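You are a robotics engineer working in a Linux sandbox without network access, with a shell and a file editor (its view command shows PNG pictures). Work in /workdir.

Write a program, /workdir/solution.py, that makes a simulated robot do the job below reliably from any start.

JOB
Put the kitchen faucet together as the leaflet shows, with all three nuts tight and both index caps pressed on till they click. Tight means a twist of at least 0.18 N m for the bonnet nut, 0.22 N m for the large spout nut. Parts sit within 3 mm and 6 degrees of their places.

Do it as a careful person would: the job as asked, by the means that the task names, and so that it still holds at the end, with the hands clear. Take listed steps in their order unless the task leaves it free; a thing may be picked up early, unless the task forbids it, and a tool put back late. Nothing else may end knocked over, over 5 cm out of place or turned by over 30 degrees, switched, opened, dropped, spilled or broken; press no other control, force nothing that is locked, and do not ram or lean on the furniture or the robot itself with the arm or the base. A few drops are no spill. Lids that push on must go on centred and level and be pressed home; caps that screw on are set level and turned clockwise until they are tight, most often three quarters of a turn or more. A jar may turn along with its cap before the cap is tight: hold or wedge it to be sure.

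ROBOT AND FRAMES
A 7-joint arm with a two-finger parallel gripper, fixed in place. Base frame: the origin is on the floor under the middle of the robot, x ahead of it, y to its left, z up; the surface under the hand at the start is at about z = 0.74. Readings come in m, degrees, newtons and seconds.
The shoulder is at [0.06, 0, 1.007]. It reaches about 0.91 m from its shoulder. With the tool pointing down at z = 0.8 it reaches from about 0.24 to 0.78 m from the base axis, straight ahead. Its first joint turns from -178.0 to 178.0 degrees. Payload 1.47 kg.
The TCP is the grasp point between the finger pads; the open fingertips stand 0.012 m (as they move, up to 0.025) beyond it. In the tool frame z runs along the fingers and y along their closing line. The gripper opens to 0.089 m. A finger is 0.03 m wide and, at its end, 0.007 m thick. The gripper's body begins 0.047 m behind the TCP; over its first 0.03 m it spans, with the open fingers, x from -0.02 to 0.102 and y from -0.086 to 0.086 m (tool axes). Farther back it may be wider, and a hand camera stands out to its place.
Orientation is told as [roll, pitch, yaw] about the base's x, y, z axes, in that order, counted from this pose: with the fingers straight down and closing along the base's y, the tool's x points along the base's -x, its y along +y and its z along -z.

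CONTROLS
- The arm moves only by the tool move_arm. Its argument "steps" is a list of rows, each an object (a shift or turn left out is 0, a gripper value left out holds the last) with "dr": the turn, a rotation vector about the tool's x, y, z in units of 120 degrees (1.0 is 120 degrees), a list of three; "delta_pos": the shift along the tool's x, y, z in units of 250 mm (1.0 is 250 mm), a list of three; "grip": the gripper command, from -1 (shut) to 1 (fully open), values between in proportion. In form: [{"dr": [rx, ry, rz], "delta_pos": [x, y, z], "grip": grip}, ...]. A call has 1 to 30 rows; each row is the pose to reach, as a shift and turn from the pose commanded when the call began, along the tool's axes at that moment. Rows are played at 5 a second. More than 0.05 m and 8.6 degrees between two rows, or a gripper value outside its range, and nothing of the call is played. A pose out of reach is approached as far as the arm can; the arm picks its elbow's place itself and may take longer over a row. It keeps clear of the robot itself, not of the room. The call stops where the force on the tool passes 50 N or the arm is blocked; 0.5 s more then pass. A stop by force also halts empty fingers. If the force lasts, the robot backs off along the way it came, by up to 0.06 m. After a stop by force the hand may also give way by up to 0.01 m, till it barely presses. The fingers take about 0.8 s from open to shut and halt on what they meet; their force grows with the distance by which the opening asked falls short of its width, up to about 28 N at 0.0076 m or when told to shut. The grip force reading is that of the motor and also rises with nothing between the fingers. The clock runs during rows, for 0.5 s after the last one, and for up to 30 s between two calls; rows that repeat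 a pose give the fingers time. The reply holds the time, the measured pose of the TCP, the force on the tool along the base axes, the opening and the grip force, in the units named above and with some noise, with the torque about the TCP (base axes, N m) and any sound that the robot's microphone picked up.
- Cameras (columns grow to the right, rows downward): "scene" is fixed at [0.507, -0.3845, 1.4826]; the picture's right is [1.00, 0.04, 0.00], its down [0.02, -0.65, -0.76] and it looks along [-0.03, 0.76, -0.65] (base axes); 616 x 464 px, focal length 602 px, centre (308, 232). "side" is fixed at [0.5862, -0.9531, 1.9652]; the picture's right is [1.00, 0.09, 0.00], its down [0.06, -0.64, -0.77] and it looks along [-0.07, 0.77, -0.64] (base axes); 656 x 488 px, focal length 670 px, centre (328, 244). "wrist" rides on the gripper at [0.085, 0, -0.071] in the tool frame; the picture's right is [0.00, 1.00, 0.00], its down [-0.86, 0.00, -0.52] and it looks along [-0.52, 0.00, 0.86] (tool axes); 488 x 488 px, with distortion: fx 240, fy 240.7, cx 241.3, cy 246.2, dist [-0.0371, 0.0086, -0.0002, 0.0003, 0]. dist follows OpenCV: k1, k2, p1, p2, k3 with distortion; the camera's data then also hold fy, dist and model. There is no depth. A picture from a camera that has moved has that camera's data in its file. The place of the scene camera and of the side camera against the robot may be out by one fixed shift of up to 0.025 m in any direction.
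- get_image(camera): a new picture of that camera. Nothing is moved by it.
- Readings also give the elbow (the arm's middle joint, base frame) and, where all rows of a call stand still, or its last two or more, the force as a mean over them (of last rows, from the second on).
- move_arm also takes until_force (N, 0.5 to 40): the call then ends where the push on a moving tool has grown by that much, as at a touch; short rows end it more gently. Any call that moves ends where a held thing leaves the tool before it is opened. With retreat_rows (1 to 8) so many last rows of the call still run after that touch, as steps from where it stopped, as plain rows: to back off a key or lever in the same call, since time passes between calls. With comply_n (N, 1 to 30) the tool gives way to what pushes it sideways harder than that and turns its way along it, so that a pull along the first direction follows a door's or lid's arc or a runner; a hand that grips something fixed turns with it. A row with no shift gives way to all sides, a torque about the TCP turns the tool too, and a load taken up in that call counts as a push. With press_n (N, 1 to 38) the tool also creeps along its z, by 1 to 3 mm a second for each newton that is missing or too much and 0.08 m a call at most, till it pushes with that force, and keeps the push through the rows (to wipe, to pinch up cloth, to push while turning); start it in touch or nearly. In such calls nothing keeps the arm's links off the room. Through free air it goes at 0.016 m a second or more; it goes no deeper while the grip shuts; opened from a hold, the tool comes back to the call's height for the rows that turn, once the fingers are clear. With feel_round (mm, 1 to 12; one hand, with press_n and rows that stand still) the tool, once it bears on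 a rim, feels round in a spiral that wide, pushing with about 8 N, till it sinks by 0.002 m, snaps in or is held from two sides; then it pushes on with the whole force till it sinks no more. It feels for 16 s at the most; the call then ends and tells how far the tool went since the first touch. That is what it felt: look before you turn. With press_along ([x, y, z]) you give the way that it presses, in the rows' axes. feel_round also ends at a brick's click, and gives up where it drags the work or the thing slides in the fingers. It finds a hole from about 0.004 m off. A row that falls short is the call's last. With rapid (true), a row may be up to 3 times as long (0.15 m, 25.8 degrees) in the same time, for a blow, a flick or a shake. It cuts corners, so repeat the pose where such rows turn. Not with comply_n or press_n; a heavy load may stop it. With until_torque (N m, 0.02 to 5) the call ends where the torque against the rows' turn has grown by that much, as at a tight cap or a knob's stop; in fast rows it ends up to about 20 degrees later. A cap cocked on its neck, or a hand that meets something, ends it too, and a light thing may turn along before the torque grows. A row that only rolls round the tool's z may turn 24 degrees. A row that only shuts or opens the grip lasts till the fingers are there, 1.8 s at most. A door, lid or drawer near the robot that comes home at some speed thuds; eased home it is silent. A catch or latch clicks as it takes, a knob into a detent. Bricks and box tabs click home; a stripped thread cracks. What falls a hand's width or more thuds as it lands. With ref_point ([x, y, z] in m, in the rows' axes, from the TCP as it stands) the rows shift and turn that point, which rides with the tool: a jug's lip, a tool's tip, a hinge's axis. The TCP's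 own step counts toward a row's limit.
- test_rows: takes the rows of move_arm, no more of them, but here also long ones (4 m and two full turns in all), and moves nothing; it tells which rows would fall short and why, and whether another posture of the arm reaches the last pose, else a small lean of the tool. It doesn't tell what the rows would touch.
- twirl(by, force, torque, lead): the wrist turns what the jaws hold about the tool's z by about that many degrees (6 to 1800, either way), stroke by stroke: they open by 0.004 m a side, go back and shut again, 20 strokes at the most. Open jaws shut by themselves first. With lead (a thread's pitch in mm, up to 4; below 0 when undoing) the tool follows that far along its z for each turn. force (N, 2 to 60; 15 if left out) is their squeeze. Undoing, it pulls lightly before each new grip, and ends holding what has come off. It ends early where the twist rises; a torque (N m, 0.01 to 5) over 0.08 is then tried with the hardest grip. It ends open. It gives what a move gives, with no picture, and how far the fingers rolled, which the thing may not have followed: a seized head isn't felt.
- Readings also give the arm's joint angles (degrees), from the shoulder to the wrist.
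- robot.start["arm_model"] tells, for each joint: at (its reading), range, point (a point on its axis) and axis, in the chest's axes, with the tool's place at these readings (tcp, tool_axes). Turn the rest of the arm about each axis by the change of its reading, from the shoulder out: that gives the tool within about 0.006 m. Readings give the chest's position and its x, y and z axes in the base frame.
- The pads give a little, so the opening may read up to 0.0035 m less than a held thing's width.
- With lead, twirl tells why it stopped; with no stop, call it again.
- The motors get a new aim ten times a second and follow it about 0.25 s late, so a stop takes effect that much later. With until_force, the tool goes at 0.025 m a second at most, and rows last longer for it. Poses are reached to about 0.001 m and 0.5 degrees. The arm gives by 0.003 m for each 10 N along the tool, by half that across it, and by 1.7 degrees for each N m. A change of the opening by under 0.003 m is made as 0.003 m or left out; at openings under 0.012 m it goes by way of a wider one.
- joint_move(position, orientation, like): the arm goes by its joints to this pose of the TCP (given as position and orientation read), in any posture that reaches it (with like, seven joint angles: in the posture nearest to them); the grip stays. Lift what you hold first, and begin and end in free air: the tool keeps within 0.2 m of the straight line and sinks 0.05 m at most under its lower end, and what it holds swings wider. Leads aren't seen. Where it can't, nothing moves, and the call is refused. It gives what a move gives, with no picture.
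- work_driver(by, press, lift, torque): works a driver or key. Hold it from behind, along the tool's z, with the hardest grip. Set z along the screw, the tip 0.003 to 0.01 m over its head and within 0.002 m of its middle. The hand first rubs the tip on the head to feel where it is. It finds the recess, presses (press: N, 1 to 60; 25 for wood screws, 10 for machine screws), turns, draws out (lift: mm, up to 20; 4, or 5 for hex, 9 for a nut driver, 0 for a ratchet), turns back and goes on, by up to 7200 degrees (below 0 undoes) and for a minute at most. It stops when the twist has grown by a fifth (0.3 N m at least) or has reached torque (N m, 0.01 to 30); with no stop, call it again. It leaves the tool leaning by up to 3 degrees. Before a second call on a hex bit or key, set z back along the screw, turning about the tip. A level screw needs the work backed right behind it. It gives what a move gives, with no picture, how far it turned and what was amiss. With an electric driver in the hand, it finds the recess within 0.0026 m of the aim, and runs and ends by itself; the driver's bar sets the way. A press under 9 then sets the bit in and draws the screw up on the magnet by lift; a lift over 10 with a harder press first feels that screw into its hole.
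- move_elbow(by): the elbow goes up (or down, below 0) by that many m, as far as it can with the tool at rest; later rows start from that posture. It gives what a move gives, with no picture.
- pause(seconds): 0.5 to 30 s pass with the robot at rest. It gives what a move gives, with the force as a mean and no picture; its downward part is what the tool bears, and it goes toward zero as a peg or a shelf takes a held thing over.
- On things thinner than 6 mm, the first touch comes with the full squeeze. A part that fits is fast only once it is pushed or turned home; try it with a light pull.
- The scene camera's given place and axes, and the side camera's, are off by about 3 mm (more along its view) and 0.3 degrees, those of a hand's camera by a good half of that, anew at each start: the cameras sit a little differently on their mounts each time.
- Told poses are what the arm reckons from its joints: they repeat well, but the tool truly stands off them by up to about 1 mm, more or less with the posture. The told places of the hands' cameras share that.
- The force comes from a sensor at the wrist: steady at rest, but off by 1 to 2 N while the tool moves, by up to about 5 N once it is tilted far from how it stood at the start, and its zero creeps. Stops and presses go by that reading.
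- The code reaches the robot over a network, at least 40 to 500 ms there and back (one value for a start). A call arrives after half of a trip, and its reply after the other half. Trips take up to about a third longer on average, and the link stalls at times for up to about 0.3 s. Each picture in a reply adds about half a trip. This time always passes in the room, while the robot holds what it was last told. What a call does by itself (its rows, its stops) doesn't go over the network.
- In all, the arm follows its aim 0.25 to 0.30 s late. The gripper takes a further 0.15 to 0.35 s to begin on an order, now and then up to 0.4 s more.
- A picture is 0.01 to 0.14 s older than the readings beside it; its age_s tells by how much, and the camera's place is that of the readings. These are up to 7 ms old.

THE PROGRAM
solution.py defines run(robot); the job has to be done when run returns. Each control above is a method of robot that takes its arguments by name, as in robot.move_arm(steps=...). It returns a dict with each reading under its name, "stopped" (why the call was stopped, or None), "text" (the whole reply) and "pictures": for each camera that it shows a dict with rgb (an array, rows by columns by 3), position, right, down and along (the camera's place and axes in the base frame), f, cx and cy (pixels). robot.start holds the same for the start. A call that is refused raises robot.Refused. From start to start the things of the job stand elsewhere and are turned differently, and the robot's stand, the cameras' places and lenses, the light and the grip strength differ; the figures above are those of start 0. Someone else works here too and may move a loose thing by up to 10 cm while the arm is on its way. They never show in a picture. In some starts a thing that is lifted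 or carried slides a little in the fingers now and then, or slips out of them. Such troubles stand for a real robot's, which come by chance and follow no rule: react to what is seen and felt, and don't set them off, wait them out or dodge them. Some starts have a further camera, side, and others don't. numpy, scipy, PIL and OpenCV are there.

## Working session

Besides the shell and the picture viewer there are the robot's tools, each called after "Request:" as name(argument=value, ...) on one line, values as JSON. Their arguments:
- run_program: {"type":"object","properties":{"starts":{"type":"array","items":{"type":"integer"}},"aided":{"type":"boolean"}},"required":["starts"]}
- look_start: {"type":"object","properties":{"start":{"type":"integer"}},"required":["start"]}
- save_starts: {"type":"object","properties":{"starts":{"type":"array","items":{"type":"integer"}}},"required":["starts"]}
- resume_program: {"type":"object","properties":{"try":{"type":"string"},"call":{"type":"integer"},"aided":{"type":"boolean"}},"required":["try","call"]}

Start 0 reads:
time: 0.0
position: [0.3126, 0.3144, 1.0139]
orientation: [0.0, 0.0, 0.0]
force: [0.0, 0.0, 0.0]
ft_torque: [0.0, 0.0, 0.0]
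width: 0.0888
grasp_force: 0.1
joint angles: [50.4, -14.2, 0.8, 124.0, 0.2, 70.2, -128.9]
elbow: [0.0461, -0.0159, 1.304]
chest position: [-0.0002, -0.0001, 1.0071]
chest axes: [[1.0, -0.0002, 0.0], [0.0002, 1.0, 0.0], [0.0, 0.0, 1.0]]
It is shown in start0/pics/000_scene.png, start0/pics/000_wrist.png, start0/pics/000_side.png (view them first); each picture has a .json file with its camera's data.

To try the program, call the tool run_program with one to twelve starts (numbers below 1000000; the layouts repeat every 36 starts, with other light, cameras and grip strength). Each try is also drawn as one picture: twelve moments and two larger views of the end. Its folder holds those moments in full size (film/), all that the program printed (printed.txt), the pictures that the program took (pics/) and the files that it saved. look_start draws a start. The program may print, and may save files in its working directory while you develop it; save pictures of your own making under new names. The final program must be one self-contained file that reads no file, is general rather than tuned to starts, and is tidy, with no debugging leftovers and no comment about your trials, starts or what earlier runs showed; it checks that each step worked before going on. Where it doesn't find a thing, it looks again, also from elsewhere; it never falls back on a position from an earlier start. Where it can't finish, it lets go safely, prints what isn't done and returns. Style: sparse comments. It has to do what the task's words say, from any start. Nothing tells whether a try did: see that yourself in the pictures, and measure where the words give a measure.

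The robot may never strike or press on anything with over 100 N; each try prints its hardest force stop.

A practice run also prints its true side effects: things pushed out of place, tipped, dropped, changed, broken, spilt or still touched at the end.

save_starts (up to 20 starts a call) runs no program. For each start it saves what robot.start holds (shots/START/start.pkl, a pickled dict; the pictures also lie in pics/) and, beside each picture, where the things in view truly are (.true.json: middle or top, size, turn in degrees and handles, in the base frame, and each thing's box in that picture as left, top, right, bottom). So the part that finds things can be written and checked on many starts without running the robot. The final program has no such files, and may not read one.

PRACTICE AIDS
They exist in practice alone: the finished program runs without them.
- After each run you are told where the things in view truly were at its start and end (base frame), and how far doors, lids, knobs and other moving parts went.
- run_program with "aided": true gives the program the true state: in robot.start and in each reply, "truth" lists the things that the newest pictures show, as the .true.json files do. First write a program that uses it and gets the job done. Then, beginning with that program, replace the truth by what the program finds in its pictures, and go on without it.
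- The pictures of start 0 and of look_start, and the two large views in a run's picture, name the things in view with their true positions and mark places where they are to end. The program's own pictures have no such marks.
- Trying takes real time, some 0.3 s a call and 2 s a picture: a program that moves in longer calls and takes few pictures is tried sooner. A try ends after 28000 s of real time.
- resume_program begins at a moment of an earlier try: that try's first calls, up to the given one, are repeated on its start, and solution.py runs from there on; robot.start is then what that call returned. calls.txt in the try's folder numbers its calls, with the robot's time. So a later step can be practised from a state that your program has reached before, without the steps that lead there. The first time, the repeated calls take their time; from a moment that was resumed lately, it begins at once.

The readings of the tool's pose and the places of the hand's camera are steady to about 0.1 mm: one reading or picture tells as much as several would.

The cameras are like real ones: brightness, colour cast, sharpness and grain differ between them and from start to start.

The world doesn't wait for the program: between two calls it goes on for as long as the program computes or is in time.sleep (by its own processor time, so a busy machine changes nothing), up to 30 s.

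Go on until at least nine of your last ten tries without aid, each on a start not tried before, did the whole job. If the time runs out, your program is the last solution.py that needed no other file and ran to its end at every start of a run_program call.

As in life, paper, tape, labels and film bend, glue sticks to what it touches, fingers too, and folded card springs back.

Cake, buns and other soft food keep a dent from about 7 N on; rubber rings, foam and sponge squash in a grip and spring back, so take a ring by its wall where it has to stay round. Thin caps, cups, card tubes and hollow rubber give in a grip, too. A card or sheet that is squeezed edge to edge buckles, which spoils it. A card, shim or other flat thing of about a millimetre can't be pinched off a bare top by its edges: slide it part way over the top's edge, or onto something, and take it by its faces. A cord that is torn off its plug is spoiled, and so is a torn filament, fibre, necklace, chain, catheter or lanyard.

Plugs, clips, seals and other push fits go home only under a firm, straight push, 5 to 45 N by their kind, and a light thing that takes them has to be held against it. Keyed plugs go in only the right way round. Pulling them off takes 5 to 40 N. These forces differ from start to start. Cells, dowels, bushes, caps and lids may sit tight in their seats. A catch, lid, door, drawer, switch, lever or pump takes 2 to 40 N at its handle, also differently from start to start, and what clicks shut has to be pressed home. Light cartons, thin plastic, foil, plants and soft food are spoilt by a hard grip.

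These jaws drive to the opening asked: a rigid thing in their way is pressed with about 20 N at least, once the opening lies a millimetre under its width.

```bash
cd /workdir; ls -laR . | head -50; cat start0/pics/*.json; nproc; free -g; python3 -V; python3 -c "import cv2, scipy, numpy; print(cv2.__version__, scipy.__version__, numpy.__version__)"; pip list 2>/dev/null
```

```text
.:
total 16
drwxr-xr-x  4 agent agent 4096 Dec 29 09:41 .
drwxr-xr-x 22 root  root  4096 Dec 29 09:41 ..
drwxr-xr-x  2 agent agent 4096 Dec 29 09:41 pics
drwxr-xr-x  3 agent agent 4096 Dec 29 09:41 start0

./pics:
total 8
drwxr-xr-x 2 agent agent 4096 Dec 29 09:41 .
drwxr-xr-x 4 agent agent 4096 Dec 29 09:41 ..

./start0:
total 12
drwxr-xr-x 3 agent agent 4096 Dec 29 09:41 .
drwxr-xr-x 4 agent agent 4096 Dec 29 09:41 ..
drwxr-xr-x 2 agent agent 4096 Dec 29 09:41 pics

./start0/pics:
total 1300
drwxr-xr-x 2 agent agent   4096 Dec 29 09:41 .
drwxr-xr-x 3 agent agent   4096 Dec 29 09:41 ..
-rw-r--r-- 1 agent agent    196 Jan  1  1970 000_scene.json
-rw-r--r-- 1 agent agent 456962 Jan  1  1970 000_scene.png
-rw-r--r-- 1 agent agent    198 Jan  1  1970 000_side.json
-rw-r--r-- 1 agent agent 528752 Jan  1  1970 000_side.png
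-rw-r--r-- 1 agent agent    273 Jan  1  1970 000_wrist.json
-rw-r--r-- 1 agent agent 316113 Jan  1  1970 000_wrist.png
{"position": [0.507, -0.3845, 1.4826], "right": [0.9993, 0.0372, 0.0], "down": [0.0241, -0.6483, -0.761], "along": [-0.0283, 0.7605, -0.6488], "f": 601.5, "cx": 308.0, "cy": 232.0, "age_s": 0.049}{"position": [0.5862, -0.9531, 1.9652], "right": [0.9961, 0.0883, 0.0], "down": [0.0565, -0.6377, -0.7682], "along": [-0.0678, 0.7652, -0.6402], "f": 670.4, "cx": 328.0, "cy": 244.0, "age_s": 0.099}{"position": [0.2272, 0.313, 1.0852], "right": [-0.0008, 1.0, 0.0007], "down": [0.8563, 0.0003, 0.5164], "along": [0.5164, 0.0011, -0.8563], "f": 240.0, "cx": 241.3, "cy": 246.2, "fy": 240.7, "dist": [-0.0371, 0.0086, -0.0002, 0.0003, 0], "model": "radial", "age_s": 0.017}2
               total        used        free      shared  buff/cache   available
Mem:               3           0           3           0           0           3
Swap:              0           0           0
Python 3.13.15
4.12.0 1.16.1 2.3.5
```

View /workdir/start0/pics/000_scene.png

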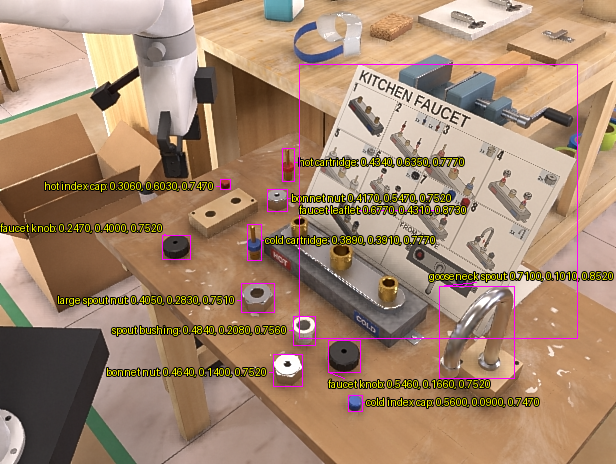

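View /workdir/start0/pics/000_wrist.png

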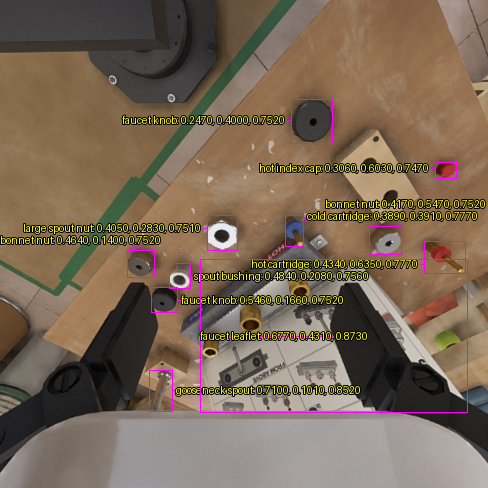

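View /workdir/start0/pics/000_side.png

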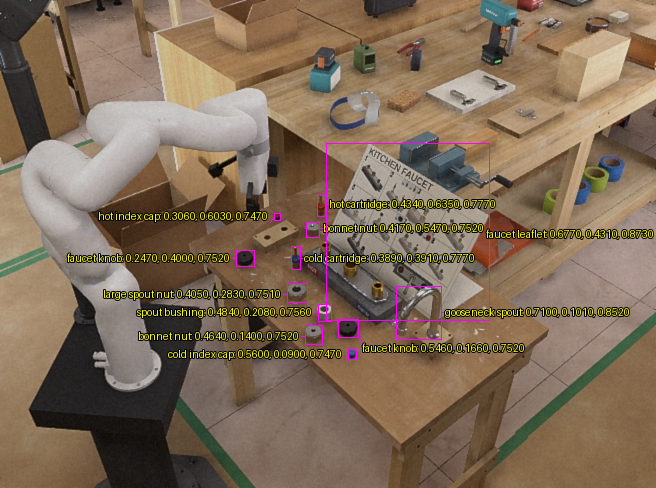

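Request:
save_starts(starts=[0,1,2,3,4,5,6,7,8,9,10,11,12,13,14,15,16,17,18,19])

```text
shots/0: start.pkl, pics/000_scene.true.json, pics/000_wrist.true.json, pics/000_side.true.json
shots/1: start.pkl, pics/000_scene.true.json, pics/000_wrist.true.json, pics/000_side.true.json
shots/2: start.pkl, pics/000_scene.true.json, pics/000_wrist.true.json, pics/000_side.true.json
shots/3: start.pkl, pics/000_scene.true.json, pics/000_wrist.true.json, pics/000_side.true.json
shots/4: start.pkl, pics/000_scene.true.json, pics/000_wrist.true.json, pics/000_side.true.json
shots/5: start.pkl, pics/000_scene.true.json, pics/000_wrist.true.json, pics/000_side.true.json
shots/6: start.pkl, pics/000_scene.true.json, pics/000_wrist.true.json, pics/000_side.true.json
shots/7: start.pkl, pics/000_scene.true.json, pics/000_wrist.true.json, pics/000_side.true.json
shots/8: start.pkl, pics/000_scene.true.json, pics/000_wrist.true.json, pics/000_side.true.json
shots/9: start.pkl, pics/000_scene.true.json, pics/000_wrist.true.json, pics/000_side.true.json
shots/10: start.pkl, pics/000_scene.true.json, pics/000_wrist.true.json, pics/000_side.true.json
shots/11: start.pkl, pics/000_scene.true.json, pics/000_wrist.true.json, pics/000_side.true.json
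shots/12: start.pkl, pics/000_scene.true.json, pics/000_wrist.true.json, pics/000_side.true.json
shots/13: start.pkl, pics/000_scene.true.json, pics/000_wrist.true.json, pics/000_side.true.json
shots/14: start.pkl, pics/000_scene.true.json, pics/000_wrist.true.json, pics/000_side.true.json
shots/15: start.pkl, pics/000_scene.true.json, pics/000_wrist.true.json, pics/000_side.true.json
shots/16: start.pkl, pics/000_scene.true.json, pics/000_wrist.true.json, pics/000_side.true.json
shots/17: start.pkl, pics/000_scene.true.json, pics/000_wrist.true.json, pics/000_side.true.json
shots/18: start.pkl, pics/000_scene.true.json, pics/000_wrist.true.json, pics/000_side.true.json
shots/19: start.pkl, pics/000_scene.true.json, pics/000_wrist.true.json, pics/000_side.true.json
```

Request:
save_starts(starts=[20,21,22,23,24,25,26,27,28,29,30,31,32,33,34,35])

```text
shots/20: start.pkl, pics/000_scene.true.json, pics/000_wrist.true.json, pics/000_side.true.json
shots/21: start.pkl, pics/000_scene.true.json, pics/000_wrist.true.json, pics/000_side.true.json
shots/22: start.pkl, pics/000_scene.true.json, pics/000_wrist.true.json, pics/000_side.true.json
shots/23: start.pkl, pics/000_scene.true.json, pics/000_wrist.true.json, pics/000_side.true.json
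shots/24: start.pkl, pics/000_scene.true.json, pics/000_wrist.true.json, pics/000_side.true.json
shots/25: start.pkl, pics/000_scene.true.json, pics/000_wrist.true.json, pics/000_side.true.json
shots/26: start.pkl, pics/000_scene.true.json, pics/000_wrist.true.json, pics/000_side.true.json
shots/27: start.pkl, pics/000_scene.true.json, pics/000_wrist.true.json, pics/000_side.true.json
shots/28: start.pkl, pics/000_scene.true.json, pics/000_wrist.true.json, pics/000_side.true.json
shots/29: start.pkl, pics/000_scene.true.json, pics/000_wrist.true.json, pics/000_side.true.json
shots/30: start.pkl, pics/000_scene.true.json, pics/000_wrist.true.json, pics/000_side.true.json
shots/31: start.pkl, pics/000_scene.true.json, pics/000_wrist.true.json, pics/000_side.true.json
shots/32: start.pkl, pics/000_scene.true.json, pics/000_wrist.true.json, pics/000_side.true.json
shots/33: start.pkl, pics/000_scene.true.json, pics/000_wrist.true.json, pics/000_side.true.json
shots/34: start.pkl, pics/000_scene.true.json, pics/000_wrist.true.json, pics/000_side.true.json
shots/35: start.pkl, pics/000_scene.true.json, pics/000_wrist.true.json, pics/000_side.true.json
```

```bash
cd /workdir; ls shots/0 shots/0/pics; cat shots/0/pics/000_scene.true.json; echo; python3 -c "
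import pickle
d=pickle.load(open('shots/0/start.pkl','rb'))
for k,v in d.items():
    if k=='pictures':
        for c,p in v.items(): print(c,{a:(b.shape if hasattr(b,'shape') and b.size>10 else b) for a,b in p.items()})
    else: print(k,v)
"
```

```text
shots/0:
pics
start.pkl

shots/0/pics:
000_scene.json
000_scene.png
000_scene.true.json
000_side.json
000_side.png
000_side.true.json
000_wrist.json
000_wrist.png
000_wrist.true.json
{"time_s": 0.0, "things": [{"name": "hot cartridge", "centre": [0.434, 0.635, 0.777], "size": [0.026, 0.026, 0.074], "yaw": -82.0, "tilt": 0, "foot_top_z": [0.74, 0.814], "box": [282, 148, 294, 181]}, {"name": "faucet knob", "centre": [0.247, 0.4, 0.752], "size": [0.047, 0.045, 0.024], "yaw": -109.0, "tilt": 0, "foot_top_z": [0.74, 0.764], "box": [162, 235, 190, 259]}, {"name": "cold cartridge", "centre": [0.389, 0.391, 0.777], "size": [0.026, 0.026, 0.074], "yaw": -98.0, "tilt": 0, "foot_top_z": [0.74, 0.814], "box": [247, 224, 261, 260]}, {"name": "faucet knob", "centre": [0.546, 0.166, 0.752], "size": [0.047, 0.045, 0.024], "yaw": 4.0, "tilt": 0, "foot_top_z": [0.74, 0.764], "box": [328, 340, 360, 372]}, {"name": "spout bushing", "centre": [0.484, 0.208, 0.756], "size": [0.034, 0.032, 0.032], "yaw": 122.0, "tilt": 0, "foot_top_z": [0.74, 0.772], "box": [293, 316, 315, 345]}, {"name": "gooseneck spout", "centre": [0.71, 0.101, 0.852], "size": [0.03, 0.138, 0.218], "yaw": -45.0, "tilt": 2, "foot_top_z": [0.741, 0.963], "box": [439, 286, 514, 378]}, {"name": "bonnet nut", "centre": [0.417, 0.547, 0.752], "size": [0.037, 0.043, 0.024], "yaw": -176.0, "tilt": 0, "foot_top_z": [0.74, 0.764], "box": [267, 189, 287, 211]}, {"name": "hot index cap", "centre": [0.306, 0.603, 0.747], "size": [0.019, 0.019, 0.014], "yaw": 79.0, "tilt": 0, "foot_top_z":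 [0.74, 0.754], "box": [220, 179, 230, 189]}, {"name": "bonnet nut", "centre": [0.464, 0.14, 0.752], "size": [0.037, 0.043, 0.024], "yaw": -40.0, "tilt": 0, "foot_top_z": [0.74, 0.764], "box": [273, 354, 302, 386]}, {"name": "cold index cap", "centre": [0.56, 0.09, 0.747], "size": [0.019, 0.019, 0.014], "yaw": -165.0, "tilt": 0, "foot_top_z": [0.74, 0.754], "box": [348, 395, 362, 411]}, {"name": "large spout nut", "centre": [0.405, 0.283, 0.751], "size": [0.045, 0.052, 0.022], "yaw": -150.0, "tilt": 0, "foot_top_z": [0.74, 0.762], "box": [241, 283, 274, 312]}, {"name": "faucet leaflet", "centre": [0.677, 0.431, 0.873], "size": [0.42, 0.193, 0.265], "yaw": -45.0, "tilt": 0, "foot_top_z": [0.74, 1.005], "box": [299, 64, 577, 338]}]}
stopped None
text time: 0.0
position: [0.3126, 0.3144, 1.0139]
orientation: [0.0, 0.0, 0.0]
force: [0.0, 0.0, 0.0]
ft_torque: [0.0, 0.0, 0.0]
width: 0.0888
grasp_force: 0.1
joint angles: [50.4, -14.2, 0.8, 124.0, 0.2, 70.2, -128.9]
elbow: [0.0461, -0.0159, 1.304]
chest position: [-0.0002, -0.0001, 1.0071]
chest axes: [[1.0, -0.0002, 0.0], [0.0002, 1.0, 0.0], [0.0, 0.0, 1.0]]
time 0.0
position [0.3126, 0.3144, 1.0139]
orientation [0.0, 0.0, 0.0]
force [0.0, 0.0, 0.0]
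ft_torque [0.0, 0.0, 0.0]
width 0.0888
grasp_force 0.1
joint angles [50.4, -14.2, 0.8, 124.0, 0.2, 70.2, -128.9]
elbow [0.0461, -0.0159, 1.304]
chest position [-0.0002, -0.0001, 1.0071]
chest axes [[1.0, -0.0002, 0.0], [0.0002, 1.0, 0.0], [0.0, 0.0, 1.0]]
scene {'position': array([ 0.507 , -0.3845,  1.4826]), 'right': array([0.9993, 0.0372, 0.    ]), 'down': array([ 0.0241, -0.6483, -0.761 ]), 'along': array([-0.0283,  0.7605, -0.6488]), 'f': 601.5, 'cx': 308.0, 'cy': 232.0, 'age_s': 0.049, 'rgb': (464, 616, 3)}
wrist {'position': array([0.2272, 0.313 , 1.0852]), 'right': array([-8.e-04,  1.e+00,  7.e-04]), 'down': array([8.563e-01, 3.000e-04, 5.164e-01]), 'along': array([ 0.5164,  0.0011, -0.8563]), 'f': 240.0, 'cx': 241.3, 'cy': 246.2, 'fy': 240.7, 'dist': array([-0.0371,  0.0086, -0.0002,  0.0003,  0.    ]), 'model': 'radial', 'age_s': 0.017, 'rgb': (488, 488, 3)}
side {'position': array([ 0.5862, -0.9531,  1.9652]), 'right': array([0.9961, 0.0883, 0.    ]), 'down': array([ 0.0565, -0.6377, -0.7682]), 'along': array([-0.0678,  0.7652, -0.6402]), 'f': 670.4, 'cx': 328.0, 'cy': 244.0, 'age_s': 0.099, 'rgb': (488, 656, 3)}
arm_model {'at': [50.4, -14.24, 0.77, 124.05, 0.19, 70.19, -128.93], 'range': [[-175.0, 175.0], [-116.0, 118.0], [-175.0, 175.0], [-3.0, 181.0], [-175.0, 175.0], [-95.0, 178.0], [-175.0, 175.0]], 'point': [[0.06, 0.0, 0.0], [0.06, 0.0, 0.0], [0.0141, -0.0555, 0.284], [0.0459, -0.0159, 0.2969], [0.2647, 0.2554, 0.2538], [0.2647, 0.2554, 0.2538], [0.3124, 0.3145, 0.1568]], 'axis': [[0.0, 0.0, 1.0], [-0.7705, 0.6375, 0.0], [-0.1568, -0.1895, 0.9693], [-0.7787, 0.6274, -0.0033], [0.5911, 0.732, -0.3388], [-0.778, 0.6282, -0.0001], [0.0001, -0.0001, -1.0]], 'slides': [False, False, False, False, False, False, False], 'tcp': [0.3125, 0.3145, 0.007], 'tool_axes':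 [[-1.0, -0.0002, -0.0001], [-0.0002, 1.0, -0.0001], [0.0001, -0.0001, -1.0]]}
```

```bash
cd /workdir; mkdir -p tmp; cat > tools.py <<'E'
import pickle, json, numpy as np, cv2
from PIL import Image
def st(i): return pickle.load(open(f'/workdir/shots/{i}/start.pkl','rb'))
def save(a,n): Image.fromarray(a).save(f'/workdir/tmp/{n}.png')
def grid(ims,c):
    h=max(i.shape[0] for i in ims); w=max(i.shape[1] for i in ims)
    r=(len(ims)+c-1)//c
    o=np.zeros((r*h,c*w,3),np.uint8)
    for k,i in enumerate(ims): o[k//c*h:k//c*h+i.shape[0],k%c*w:k%c*w+i.shape[1]]=i
    return o
def up(a,s): return cv2.resize(a,None,fx=s,fy=s,interpolation=cv2.INTER_CUBIC)
E
python3 -c "
from tools import *
a=st(0)['pictures']['scene']['rgb']
save(up(a[50:430,150:600],3),'a')
save(grid([st(i)['pictures']['scene']['rgb'] for i in range(1,10)],3),'b')
for i in range(36):
    d=st(i); print(i,d['position'],d['orientation'],d['joint angles'],d['chest position'],[ (k,np.round(p['position'],2).tolist(),p['rgb'].shape[:2],p['f']) for k,p in d['pictures'].items()])
"
```

```text
0 [0.3126, 0.3144, 1.0139] [0.0, 0.0, 0.0] [50.4, -14.2, 0.8, 124.0, 0.2, 70.2, -128.9] [-0.0002, -0.0001, 1.0071] [('scene', [0.51, -0.38, 1.48], (464, 616), 601.5), ('wrist', [0.23, 0.31, 1.09], (488, 488), 240.0), ('side', [0.59, -0.95, 1.97], (488, 656), 670.4)]
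1 [0.4127, -0.0012, 1.0687] [0.0, 0.0, 0.0] [75.5, -48.7, -49.3, 121.3, -34.9, 94.4, -145.0] [-0.0001, -0.0001, 1.0071] [('scene', [-0.18, 0.3, 1.43], (464, 616), 570.4), ('wrist', [0.33, -0.0, 1.14], (488, 488), 240.0), ('side', [0.81, -0.38, 1.47], (488, 656), 598.4)]
2 [0.2029, 0.3217, 1.0157] [0.0, 0.0, 0.0] [62.3, -24.4, 3.2, 132.5, 1.4, 71.9, -115.2] [0.0001, 0.0001, 1.0071] [('scene', [0.61, -0.39, 1.41], (464, 616), 528.5), ('wrist', [0.12, 0.32, 1.09], (488, 488), 240.0), ('side', [0.7, -1.0, 1.83], (488, 656), 670.4)]
3 [0.3967, 0.2712, 1.0502] [0.0, 0.0, 0.0] [39.8, -9.1, -0.8, 113.1, -0.2, 76.0, -141.0] [0.0002, -0.0, 1.0069] [('scene', [0.66, -0.42, 1.55], (464, 616), 556.5), ('wrist', [0.31, 0.27, 1.12], (488, 488), 240.0), ('side', [0.74, -0.81, 2.2], (488, 656), 670.4)]
4 [-0.0536, 0.5111, 1.0771] [0.0, 0.0, 0.0] [102.0, 9.1, 0.6, 87.7, -0.1, 83.1, -77.4] [0.0, -0.0001, 1.0069] [('scene', [0.41, -0.15, 1.62], (464, 616), 422.3), ('wrist', [-0.14, 0.51, 1.15], (488, 488), 240.0), ('side', [-0.43, 0.31, 1.46], (488, 656), 670.4)]
5 [0.3337, 0.3721, 1.1178] [0.0, 0.0, 0.0] [52.6, -2.3, 1.0, 94.8, 0.1, 87.5, -126.4] [-0.0001, -0.0001, 1.0069] [('scene', [0.47, -0.69, 1.38], (464, 616), 637.4), ('wrist', [0.25, 0.37, 1.19], (488, 488), 240.0), ('side', [-0.27, 0.4, 1.37], (488, 656), 670.4)]
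6 [0.3912, 0.0249, 1.0899] [0.0, 0.0, 0.0] [74.8, -48.0, -43.8, 120.9, -31.2, 96.6, -142.0] [0.0001, 0.0001, 1.0068] [('scene', [0.45, -0.58, 1.35], (464, 616), 576.0), ('wrist', [0.31, 0.03, 1.16], (488, 488), 240.0), ('side', [-0.25, 0.46, 1.36], (488, 656), 538.1)]
7 [0.185, 0.3569, 1.0815] [0.0, 0.0, 0.0] [70.0, -19.4, 0.6, 117.6, 0.2, 81.8, -109.5] [0.0, 0.0, 1.0068] [('scene', [0.52, -0.36, 1.61], (464, 616), 525.9), ('wrist', [0.1, 0.36, 1.15], (488, 488), 240.0), ('side', [0.67, 0.61, 1.61], (488, 656), 554.8)]
8 [0.2911, 0.2734, 1.0366] [0.0, 0.0, 0.0] [48.8, -23.6, 0.8, 128.5, 0.4, 75.1, -130.5] [0.0002, 0.0, 1.0069] [('scene', [0.68, -0.55, 1.83], (464, 616), 637.4), ('wrist', [0.21, 0.28, 1.11], (488, 488), 240.0), ('side', [-0.01, 0.5, 1.57], (488, 656), 490.9)]
9 [0.1013, 0.3533, 1.1046] [0.0, 0.0, 0.0] [82.4, -23.2, 0.8, 117.1, 0.3, 86.1, -97.0] [0.0, 0.0, 1.007] [('scene', [0.56, -0.61, 1.76], (464, 616), 637.4), ('wrist', [0.02, 0.35, 1.18], (488, 488), 240.0), ('side', [-0.28, 0.53, 1.4], (488, 656), 655.3)]
10 [0.3027, 0.3431, 1.0881] [0.0, 0.0, 0.0] [53.3, -11.2, 1.3, 109.0, 0.2, 82.3, -125.5] [0.0001, 0.0001, 1.007] [('scene', [0.61, -0.39, 1.54], (464, 616), 558.3), ('wrist', [0.22, 0.34, 1.16], (488, 488), 240.0), ('side', [0.69, -0.92, 2.06], (488, 656), 670.4)]
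11 [0.1687, 0.4199, 1.0136] [0.0, 0.0, 0.0] [74.1, -8.3, 1.4, 118.3, 0.2, 70.1, -104.7] [0.0002, 0.0002, 1.0069] [('scene', [0.66, -0.24, 1.59], (464, 616), 592.3), ('wrist', [0.08, 0.42, 1.08], (488, 488), 240.0), ('side', [0.43, -0.8, 2.14], (488, 656), 670.4)]
12 [0.3818, 0.2042, 1.066] [0.0, 0.0, 0.0] [59.1, -20.8, -22.1, 119.7, -7.8, 79.7, -140.3] [-0.0001, 0.0002, 1.007] [('scene', [-0.18, 0.41, 1.5], (464, 616), 523.5), ('wrist', [0.3, 0.21, 1.14], (488, 488), 240.0), ('side', [0.66, -0.34, 1.37], (488, 656), 612.9)]
13 [0.4372, 0.2048, 1.0772] [-0.1, 0.0, 0.0] [53.8, -10.5, -22.8, 109.2, -4.2, 80.6, -147.9] [0.0, 0.0, 1.0071] [('scene', [0.63, -0.78, 1.52], (464, 616), 637.4), ('wrist', [0.35, 0.21, 1.15], (488, 488), 240.0), ('side', [-0.25, 0.35, 1.51], (488, 656), 669.5)]
14 [0.4406, 0.1856, 1.0141] [0.0, 0.0, 0.0] [85.5, -18.3, -52.9, 119.8, -15.2, 72.1, -141.2] [-0.0001, -0.0001, 1.007] [('scene', [0.86, -0.65, 1.71], (464, 616), 637.4), ('wrist', [0.36, 0.19, 1.09], (488, 488), 240.0), ('side', [-0.07, 0.33, 1.48], (488, 656), 531.7)]
15 [0.2661, 0.3838, 1.0812] [0.0, 0.0, -0.1] [61.5, -8.3, 0.3, 107.2, 0.1, 81.1, -118.2] [0.0002, 0.0001, 1.0069] [('scene', [0.61, -0.19, 1.59], (464, 616), 596.7), ('wrist', [0.18, 0.38, 1.15], (488, 488), 240.0), ('side', [0.79, 0.54, 1.6], (488, 656), 601.0)]
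16 [0.4503, -0.1059, 1.0426] [0.1, -0.1, 0.0] [-42.6, -16.1, 24.0, 119.5, 6.8, 75.3, 158.8] [0.0001, 0.0002, 1.0069] [('scene', [-0.2, 0.51, 1.32], (464, 616), 531.4), ('wrist', [0.37, -0.11, 1.11], (488, 488), 240.0), ('side', [0.72, -0.81, 1.49], (488, 656), 670.4)]
17 [0.3742, 0.2719, 1.1097] [0.0, -0.1, 0.1] [43.8, -11.7, -2.5, 105.9, -0.6, 85.7, -138.7] [0.0, 0.0001, 1.007] [('scene', [0.7, -0.52, 1.34], (464, 616), 635.5), ('wrist', [0.29, 0.27, 1.18], (488, 488), 240.0), ('side', [-0.13, 0.33, 1.46], (488, 656), 654.4)]
18 [0.2446, 0.3699, 1.0607] [0.0, 0.0, 0.0] [60.4, -12.8, 2.7, 115.0, 0.6, 77.8, -117.0] [-0.0001, 0.0, 1.0071] [('scene', [0.64, -0.74, 1.65], (464, 616), 637.4), ('wrist', [0.16, 0.37, 1.13], (488, 488), 240.0), ('side', [1.22, -0.01, 1.4], (488, 656), 492.4)]
19 [0.3764, 0.1081, 1.1135] [0.0, 0.0, -0.1] [68.3, -34.9, -33.6, 117.6, -18.5, 92.5, -141.0] [0.0001, -0.0001, 1.007] [('scene', [0.67, -0.52, 1.35], (464, 616), 629.4), ('wrist', [0.29, 0.11, 1.18], (488, 488), 240.0), ('side', [-0.15, 0.61, 1.35], (488, 656), 607.8)]
20 [0.4528, 0.0145, 1.06] [0.1, 0.1, 0.0] [81.7, -41.8, -56.9, 116.4, -33.8, 89.6, -146.9] [0.0002, -0.0001, 1.0071] [('scene', [-0.04, 0.61, 1.45], (464, 616), 603.5), ('wrist', [0.37, 0.01, 1.13], (488, 488), 240.0), ('side', [0.67, -0.46, 1.37], (488, 656), 670.4)]
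21 [0.4717, 0.0643, 1.0811] [-0.1, -0.1, 0.0] [88.8, -33.2, -60.1, 109.4, -28.4, 88.8, -146.1] [-0.0002, 0.0, 1.007] [('scene', [0.1, 0.67, 1.43], (464, 616), 633.1), ('wrist', [0.39, 0.06, 1.15], (488, 488), 240.0), ('side', [0.1, -0.48, 1.43], (488, 656), 597.6)]
22 [0.0327, 0.4582, 1.0589] [0.0, 0.0, 0.0] [93.0, -4.0, 0.4, 106.3, 0.0, 77.7, -86.6] [-0.0001, -0.0001, 1.007] [('scene', [0.91, -0.04, 1.46], (464, 616), 616.4), ('wrist', [-0.05, 0.46, 1.13], (488, 488), 240.0), ('side', [1.36, -0.42, 1.92], (488, 656), 670.4)]
23 [0.3619, 0.1496, 1.0362] [0.0, 0.0, 0.0] [65.9, -33.4, -30.7, 131.2, -16.7, 78.8, -137.2] [-0.0001, -0.0, 1.0069] [('scene', [-0.02, 0.5, 1.51], (464, 616), 522.5), ('wrist', [0.28, 0.15, 1.11], (488, 488), 240.0), ('side', [0.62, -0.59, 1.6], (488, 656), 670.4)]
24 [0.4755, 0.0374, 1.059] [0.0, 0.0, 0.0] [87.3, -36.5, -61.8, 112.7, -31.7, 87.0, -147.3] [0.0001, -0.0002, 1.0069] [('scene', [-0.22, 0.47, 1.39], (464, 616), 550.9), ('wrist', [0.39, 0.04, 1.13], (488, 488), 240.0), ('side', [0.45, -0.43, 1.41], (488, 656), 670.4)]
25 [0.4392, 0.3039, 1.0107] [0.0, 0.2, -0.3] [34.4, 1.8, 4.4, 107.6, 0.0, 70.7, -141.0] [-0.0, 0.0, 1.0069] [('scene', [0.62, -0.55, 1.82], (464, 616), 637.4), ('wrist', [0.36, 0.3, 1.08], (488, 488), 240.0), ('side', [-0.15, 0.51, 1.4], (488, 656), 646.9)]
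26 [0.3908, 0.0231, 1.0483] [0.1, 0.1, -0.1] [72.5, -49.4, -46.0, 128.1, -33.0, 90.9, -141.9] [-0.0001, 0.0002, 1.0067] [('scene', [0.58, -0.56, 1.43], (464, 616), 583.1), ('wrist', [0.31, 0.02, 1.12], (488, 488), 240.0), ('side', [0.09, 0.34, 1.64], (488, 656), 536.1)]
27 [0.4622, 0.1716, 1.052] [0.0, 0.0, -0.1] [98.6, -22.7, -63.8, 111.0, -20.5, 80.1, -139.6] [0.0002, 0.0, 1.007] [('scene', [-0.1, 0.41, 1.61], (464, 616), 637.4), ('wrist', [0.38, 0.17, 1.12], (488, 488), 240.0), ('side', [0.83, 0.69, 1.61], (488, 656), 649.0)]
28 [0.154, 0.373, 1.0276] [0.0, 0.0, 0.0] [76.5, -18.2, -0.6, 125.4, -0.2, 72.8, -103.9] [-0.0001, 0.0001, 1.0073] [('scene', [0.76, -0.44, 1.33], (464, 616), 584.6), ('wrist', [0.07, 0.37, 1.1], (488, 488), 240.0), ('side', [1.02, -1.03, 1.71], (488, 656), 670.4)]
29 [0.4072, -0.0782, 1.0483] [0.0, 0.0, -0.1] [-33.3, -25.2, 16.7, 126.8, 7.2, 77.6, 160.4] [-0.0, 0.0, 1.0071] [('scene', [0.73, -0.32, 1.61], (464, 616), 564.2), ('wrist', [0.32, -0.08, 1.12], (488, 488), 240.0), ('side', [0.02, 0.31, 1.61], (488, 656), 613.9)]
30 [0.3906, 0.0274, 1.107] [-0.1, 0.0, -0.1] [74.8, -46.4, -42.7, 117.9, -29.9, 98.5, -142.4] [0.0, -0.0002, 1.007] [('scene', [-0.24, 0.45, 1.31], (464, 616), 581.9), ('wrist', [0.31, 0.03, 1.18], (488, 488), 240.0), ('side', [0.41, -0.5, 1.31], (488, 656), 611.4)]
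31 [0.1337, 0.3834, 1.013] [0.0, 0.0, 0.1] [78.7, -16.7, 0.4, 126.5, 0.1, 70.3, -101.1] [-0.0001, -0.0001, 1.007] [('scene', [0.6, -0.31, 1.52], (464, 616), 556.1), ('wrist', [0.05, 0.38, 1.08], (488, 488), 240.0), ('side', [0.72, -0.99, 1.87], (488, 656), 670.4)]
32 [0.3917, 0.0059, 1.0626] [0.0, 0.0, -0.1] [82.2, -58.9, -47.8, 124.4, -40.2, 100.6, -136.2] [0.0001, 0.0001, 1.0069] [('scene', [-0.06, 0.87, 1.83], (464, 616), 637.4), ('wrist', [0.31, 0.01, 1.13], (488, 488), 240.0), ('side', [0.73, 0.75, 1.57], (488, 656), 547.1)]
33 [0.1436, 0.3944, 1.1023] [0.0, 0.1, 0.1] [75.9, -14.2, 1.8, 109.6, 0.5, 84.7, -102.5] [0.0001, 0.0001, 1.0069] [('scene', [0.66, -0.29, 1.59], (464, 616), 571.9), ('wrist', [0.06, 0.4, 1.17], (488, 488), 240.0), ('side', [1.05, 0.44, 1.58], (488, 656), 564.3)]
34 [0.209, 0.401, 1.0443] [0.0, -0.1, 0.0] [69.2, -9.9, 0.4, 114.9, 0.0, 75.1, -110.4] [-0.0001, 0.0, 1.0071] [('scene', [0.98, -0.74, 1.52], (464, 616), 637.4), ('wrist', [0.12, 0.4, 1.12], (488, 488), 240.0), ('side', [1.05, 0.52, 1.47], (488, 656), 597.4)]
35 [0.4973, -0.0518, 1.0266] [0.0, 0.0, 0.0] [84.0, -39.7, -69.9, 112.7, -37.1, 84.6, -156.5] [0.0, -0.0, 1.0072] [('scene', [0.71, -0.46, 1.89], (464, 616), 637.4), ('wrist', [0.41, -0.05, 1.1], (488, 488), 240.0), ('side', [-0.17, 0.3, 1.45], (488, 656), 647.1)]
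```

View /workdir/tmp/a.png

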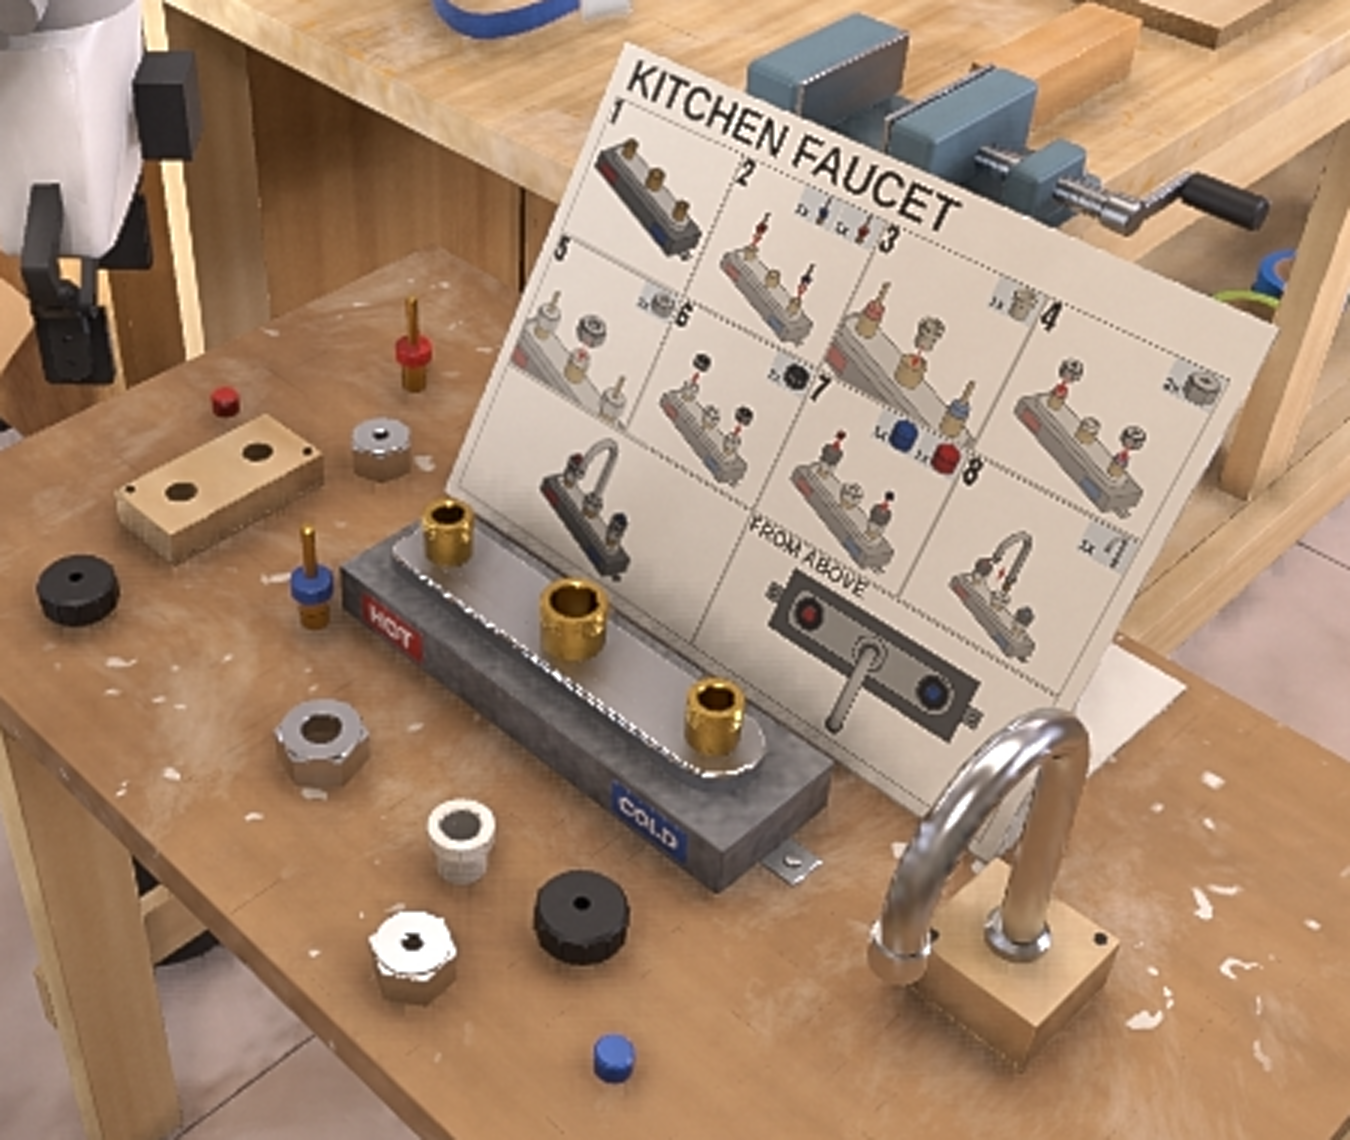

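View /workdir/tmp/b.png

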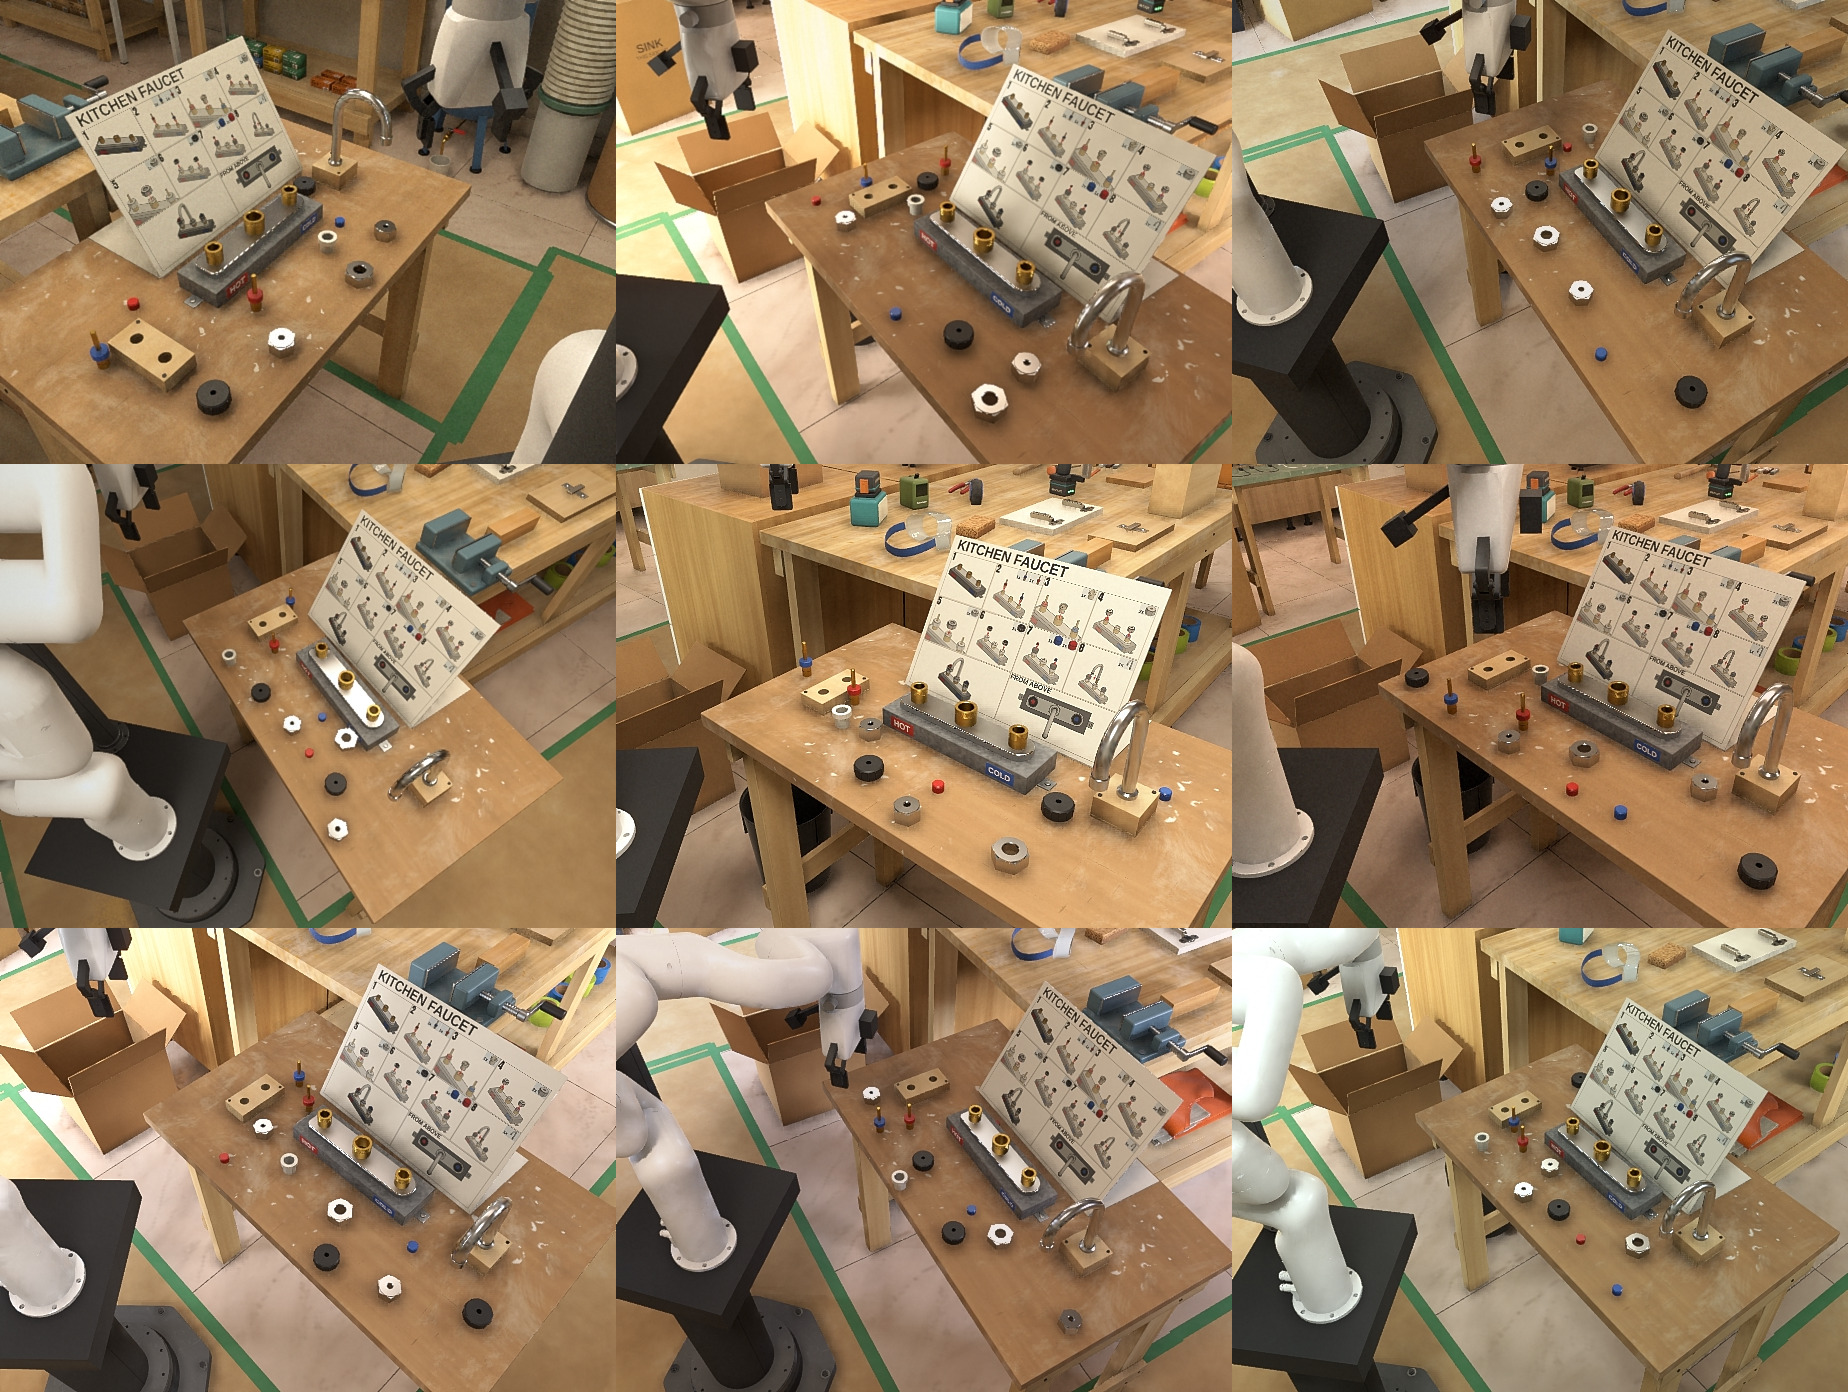

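```bash
cd /workdir; cat >> tools.py <<'E'
def truth(i):
    T={}
    import glob
    for f in sorted(glob.glob(f'/workdir/shots/{i}/pics/*.true.json')):
        for t in json.load(open(f))['things']:
            T[(t['name'],tuple(t['centre']))]=t
    return list(T.values())
E
python3 -c "
from tools import *
img=np.full((900,1400,3),255,np.uint8)
col={'hot cartridge':(255,0,0),'cold cartridge':(0,0,255),'faucet knob':(0,0,0),'spout bushing':(0,200,0),'bonnet nut':(128,128,128),'large spout nut':(200,100,0),'hot index cap':(255,100,200),'cold index cap':(0,200,255),'gooseneck spout':(200,0,200)}
for i in range(36):
    T=truth(i)
    L=[t for t in T if 'leaflet' in t['name']][0]
    S=[t for t in T if 'goose' in t['name']][0]
    a=np.radians(L['yaw']); R=np.array([[np.cos(a),np.sin(a)],[-np.sin(a),np.cos(a)]])
    f=lambda p:R@(np.array(p[:2])-L['centre'][:2])
    rs=[np.hypot(*t['centre'][:2]) for t in T if 'leaflet' not in t['name']]
    print(i,len(T),L['centre'],L['yaw'],L['size'],'spout',f(S['centre']).round(3),S['yaw']-L['yaw'],S['tilt'],S['foot_top_z'],'rob',f([0,0]).round(3),np.round([min(rs),max(rs)],2),set(t['name'] for t in T)-set(col)-{'faucet leaflet'},[ (t['name'],t['tilt']) for t in T if t['tilt']>3])
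    for t in T:
        if t['name'] in col:
            p=f(t['centre']); cv2.circle(img,(int(700+p[0]*1200),int(100-p[1]*1200)),int(t['size'][0]*600),col[t['name']],2)
    p=f([0,0]); cv2.drawMarker(img,(int(700+p[0]*1200),int(100-p[1]*1200)),(0,0,0))
save(img,'a')
"
```

```text
0 12 [0.677, 0.431, 0.873] -45.0 [0.42, 0.193, 0.265] spout [ 0.257 -0.21 ] 0.0 2 [0.741, 0.963] rob [-0.174 -0.783] [0.47 0.77] set() []Traceback (most recent call last):
  File "<string>", line 7, in <module>
    L=[t for t in T if 'leaflet' in t['name']][0]
      ~~~~~~~~~~~~~~~~~~~~~~~~~~~~~~~~~~~~~~~~^^^
IndexError: list index out of range
```

View /workdir/tmp/a.png

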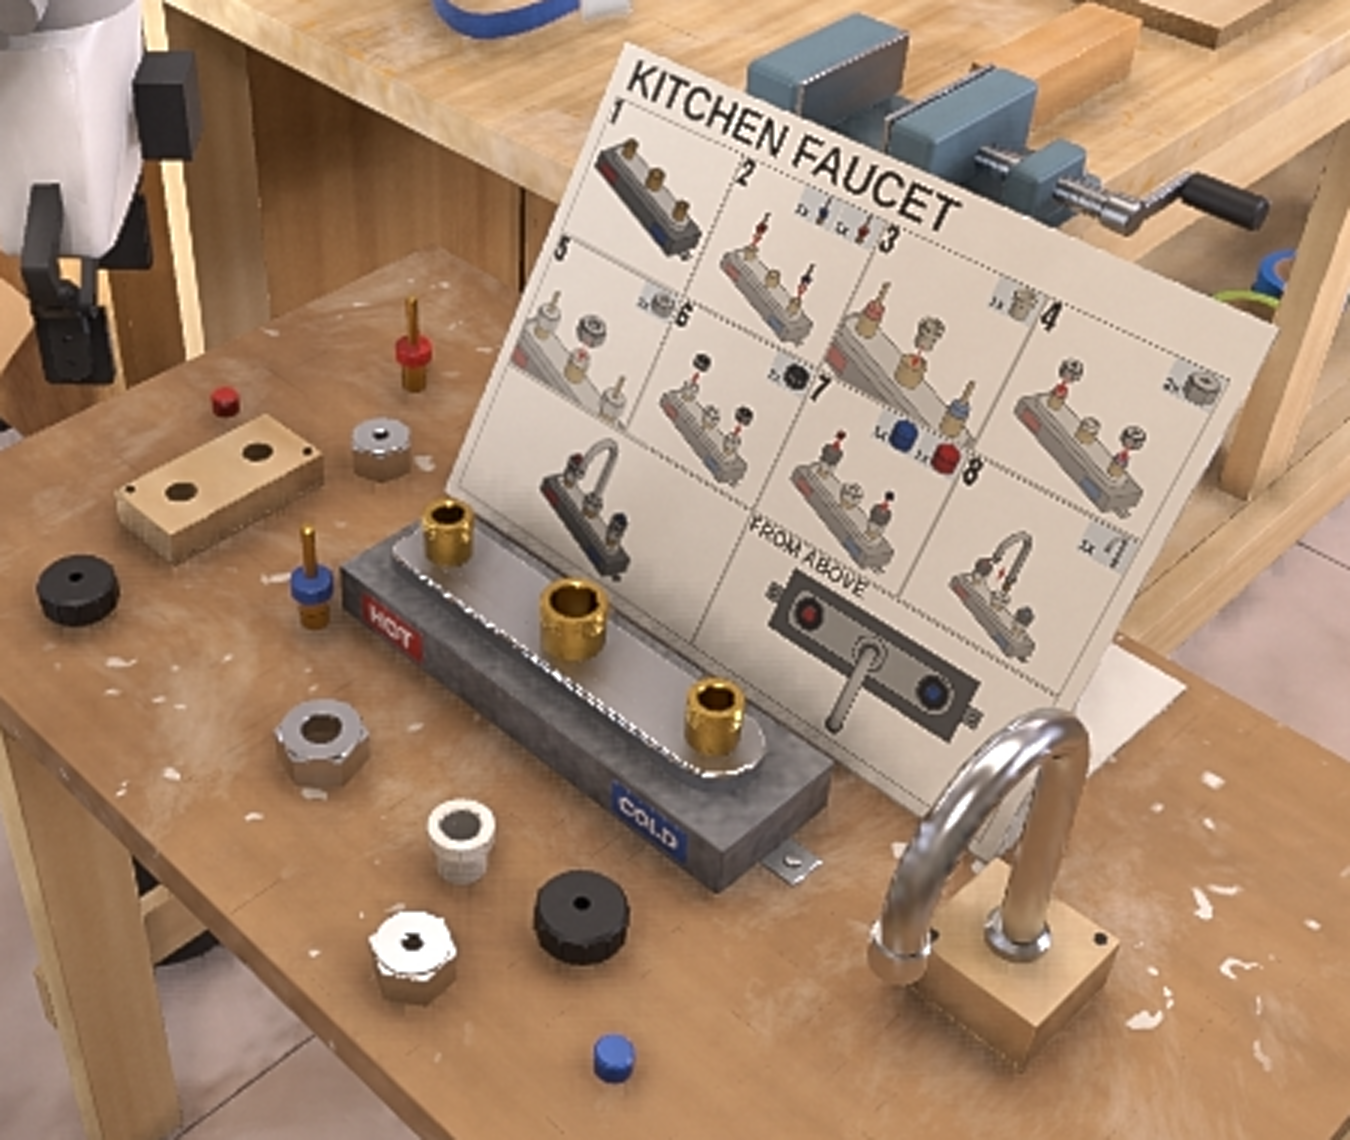

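Request:
look_start(start=1)

```text
time: 0.0
position: [0.4127, -0.0012, 1.0687]
orientation: [0.0, 0.0, 0.0]
force: [0.0, 0.0, 0.0]
ft_torque: [0.0, 0.0, 0.0]
width: 0.0889
grasp_force: 0.0
joint angles: [75.5, -48.7, -49.3, 121.3, -34.9, 94.4, -145.0]
elbow: [0.0489, -0.2009, 1.226]
chest position: [-0.0001, -0.0001, 1.0071]
chest axes: [[1.0, -0.0002, 0.0], [0.0002, 1.0, 0.0], [0.0, 0.0, 1.0]]
pictures: runs/003_start1/pics/000_scene.png, runs/003_start1/pics/000_wrist.png, runs/003_start1/pics/000_side.png
```

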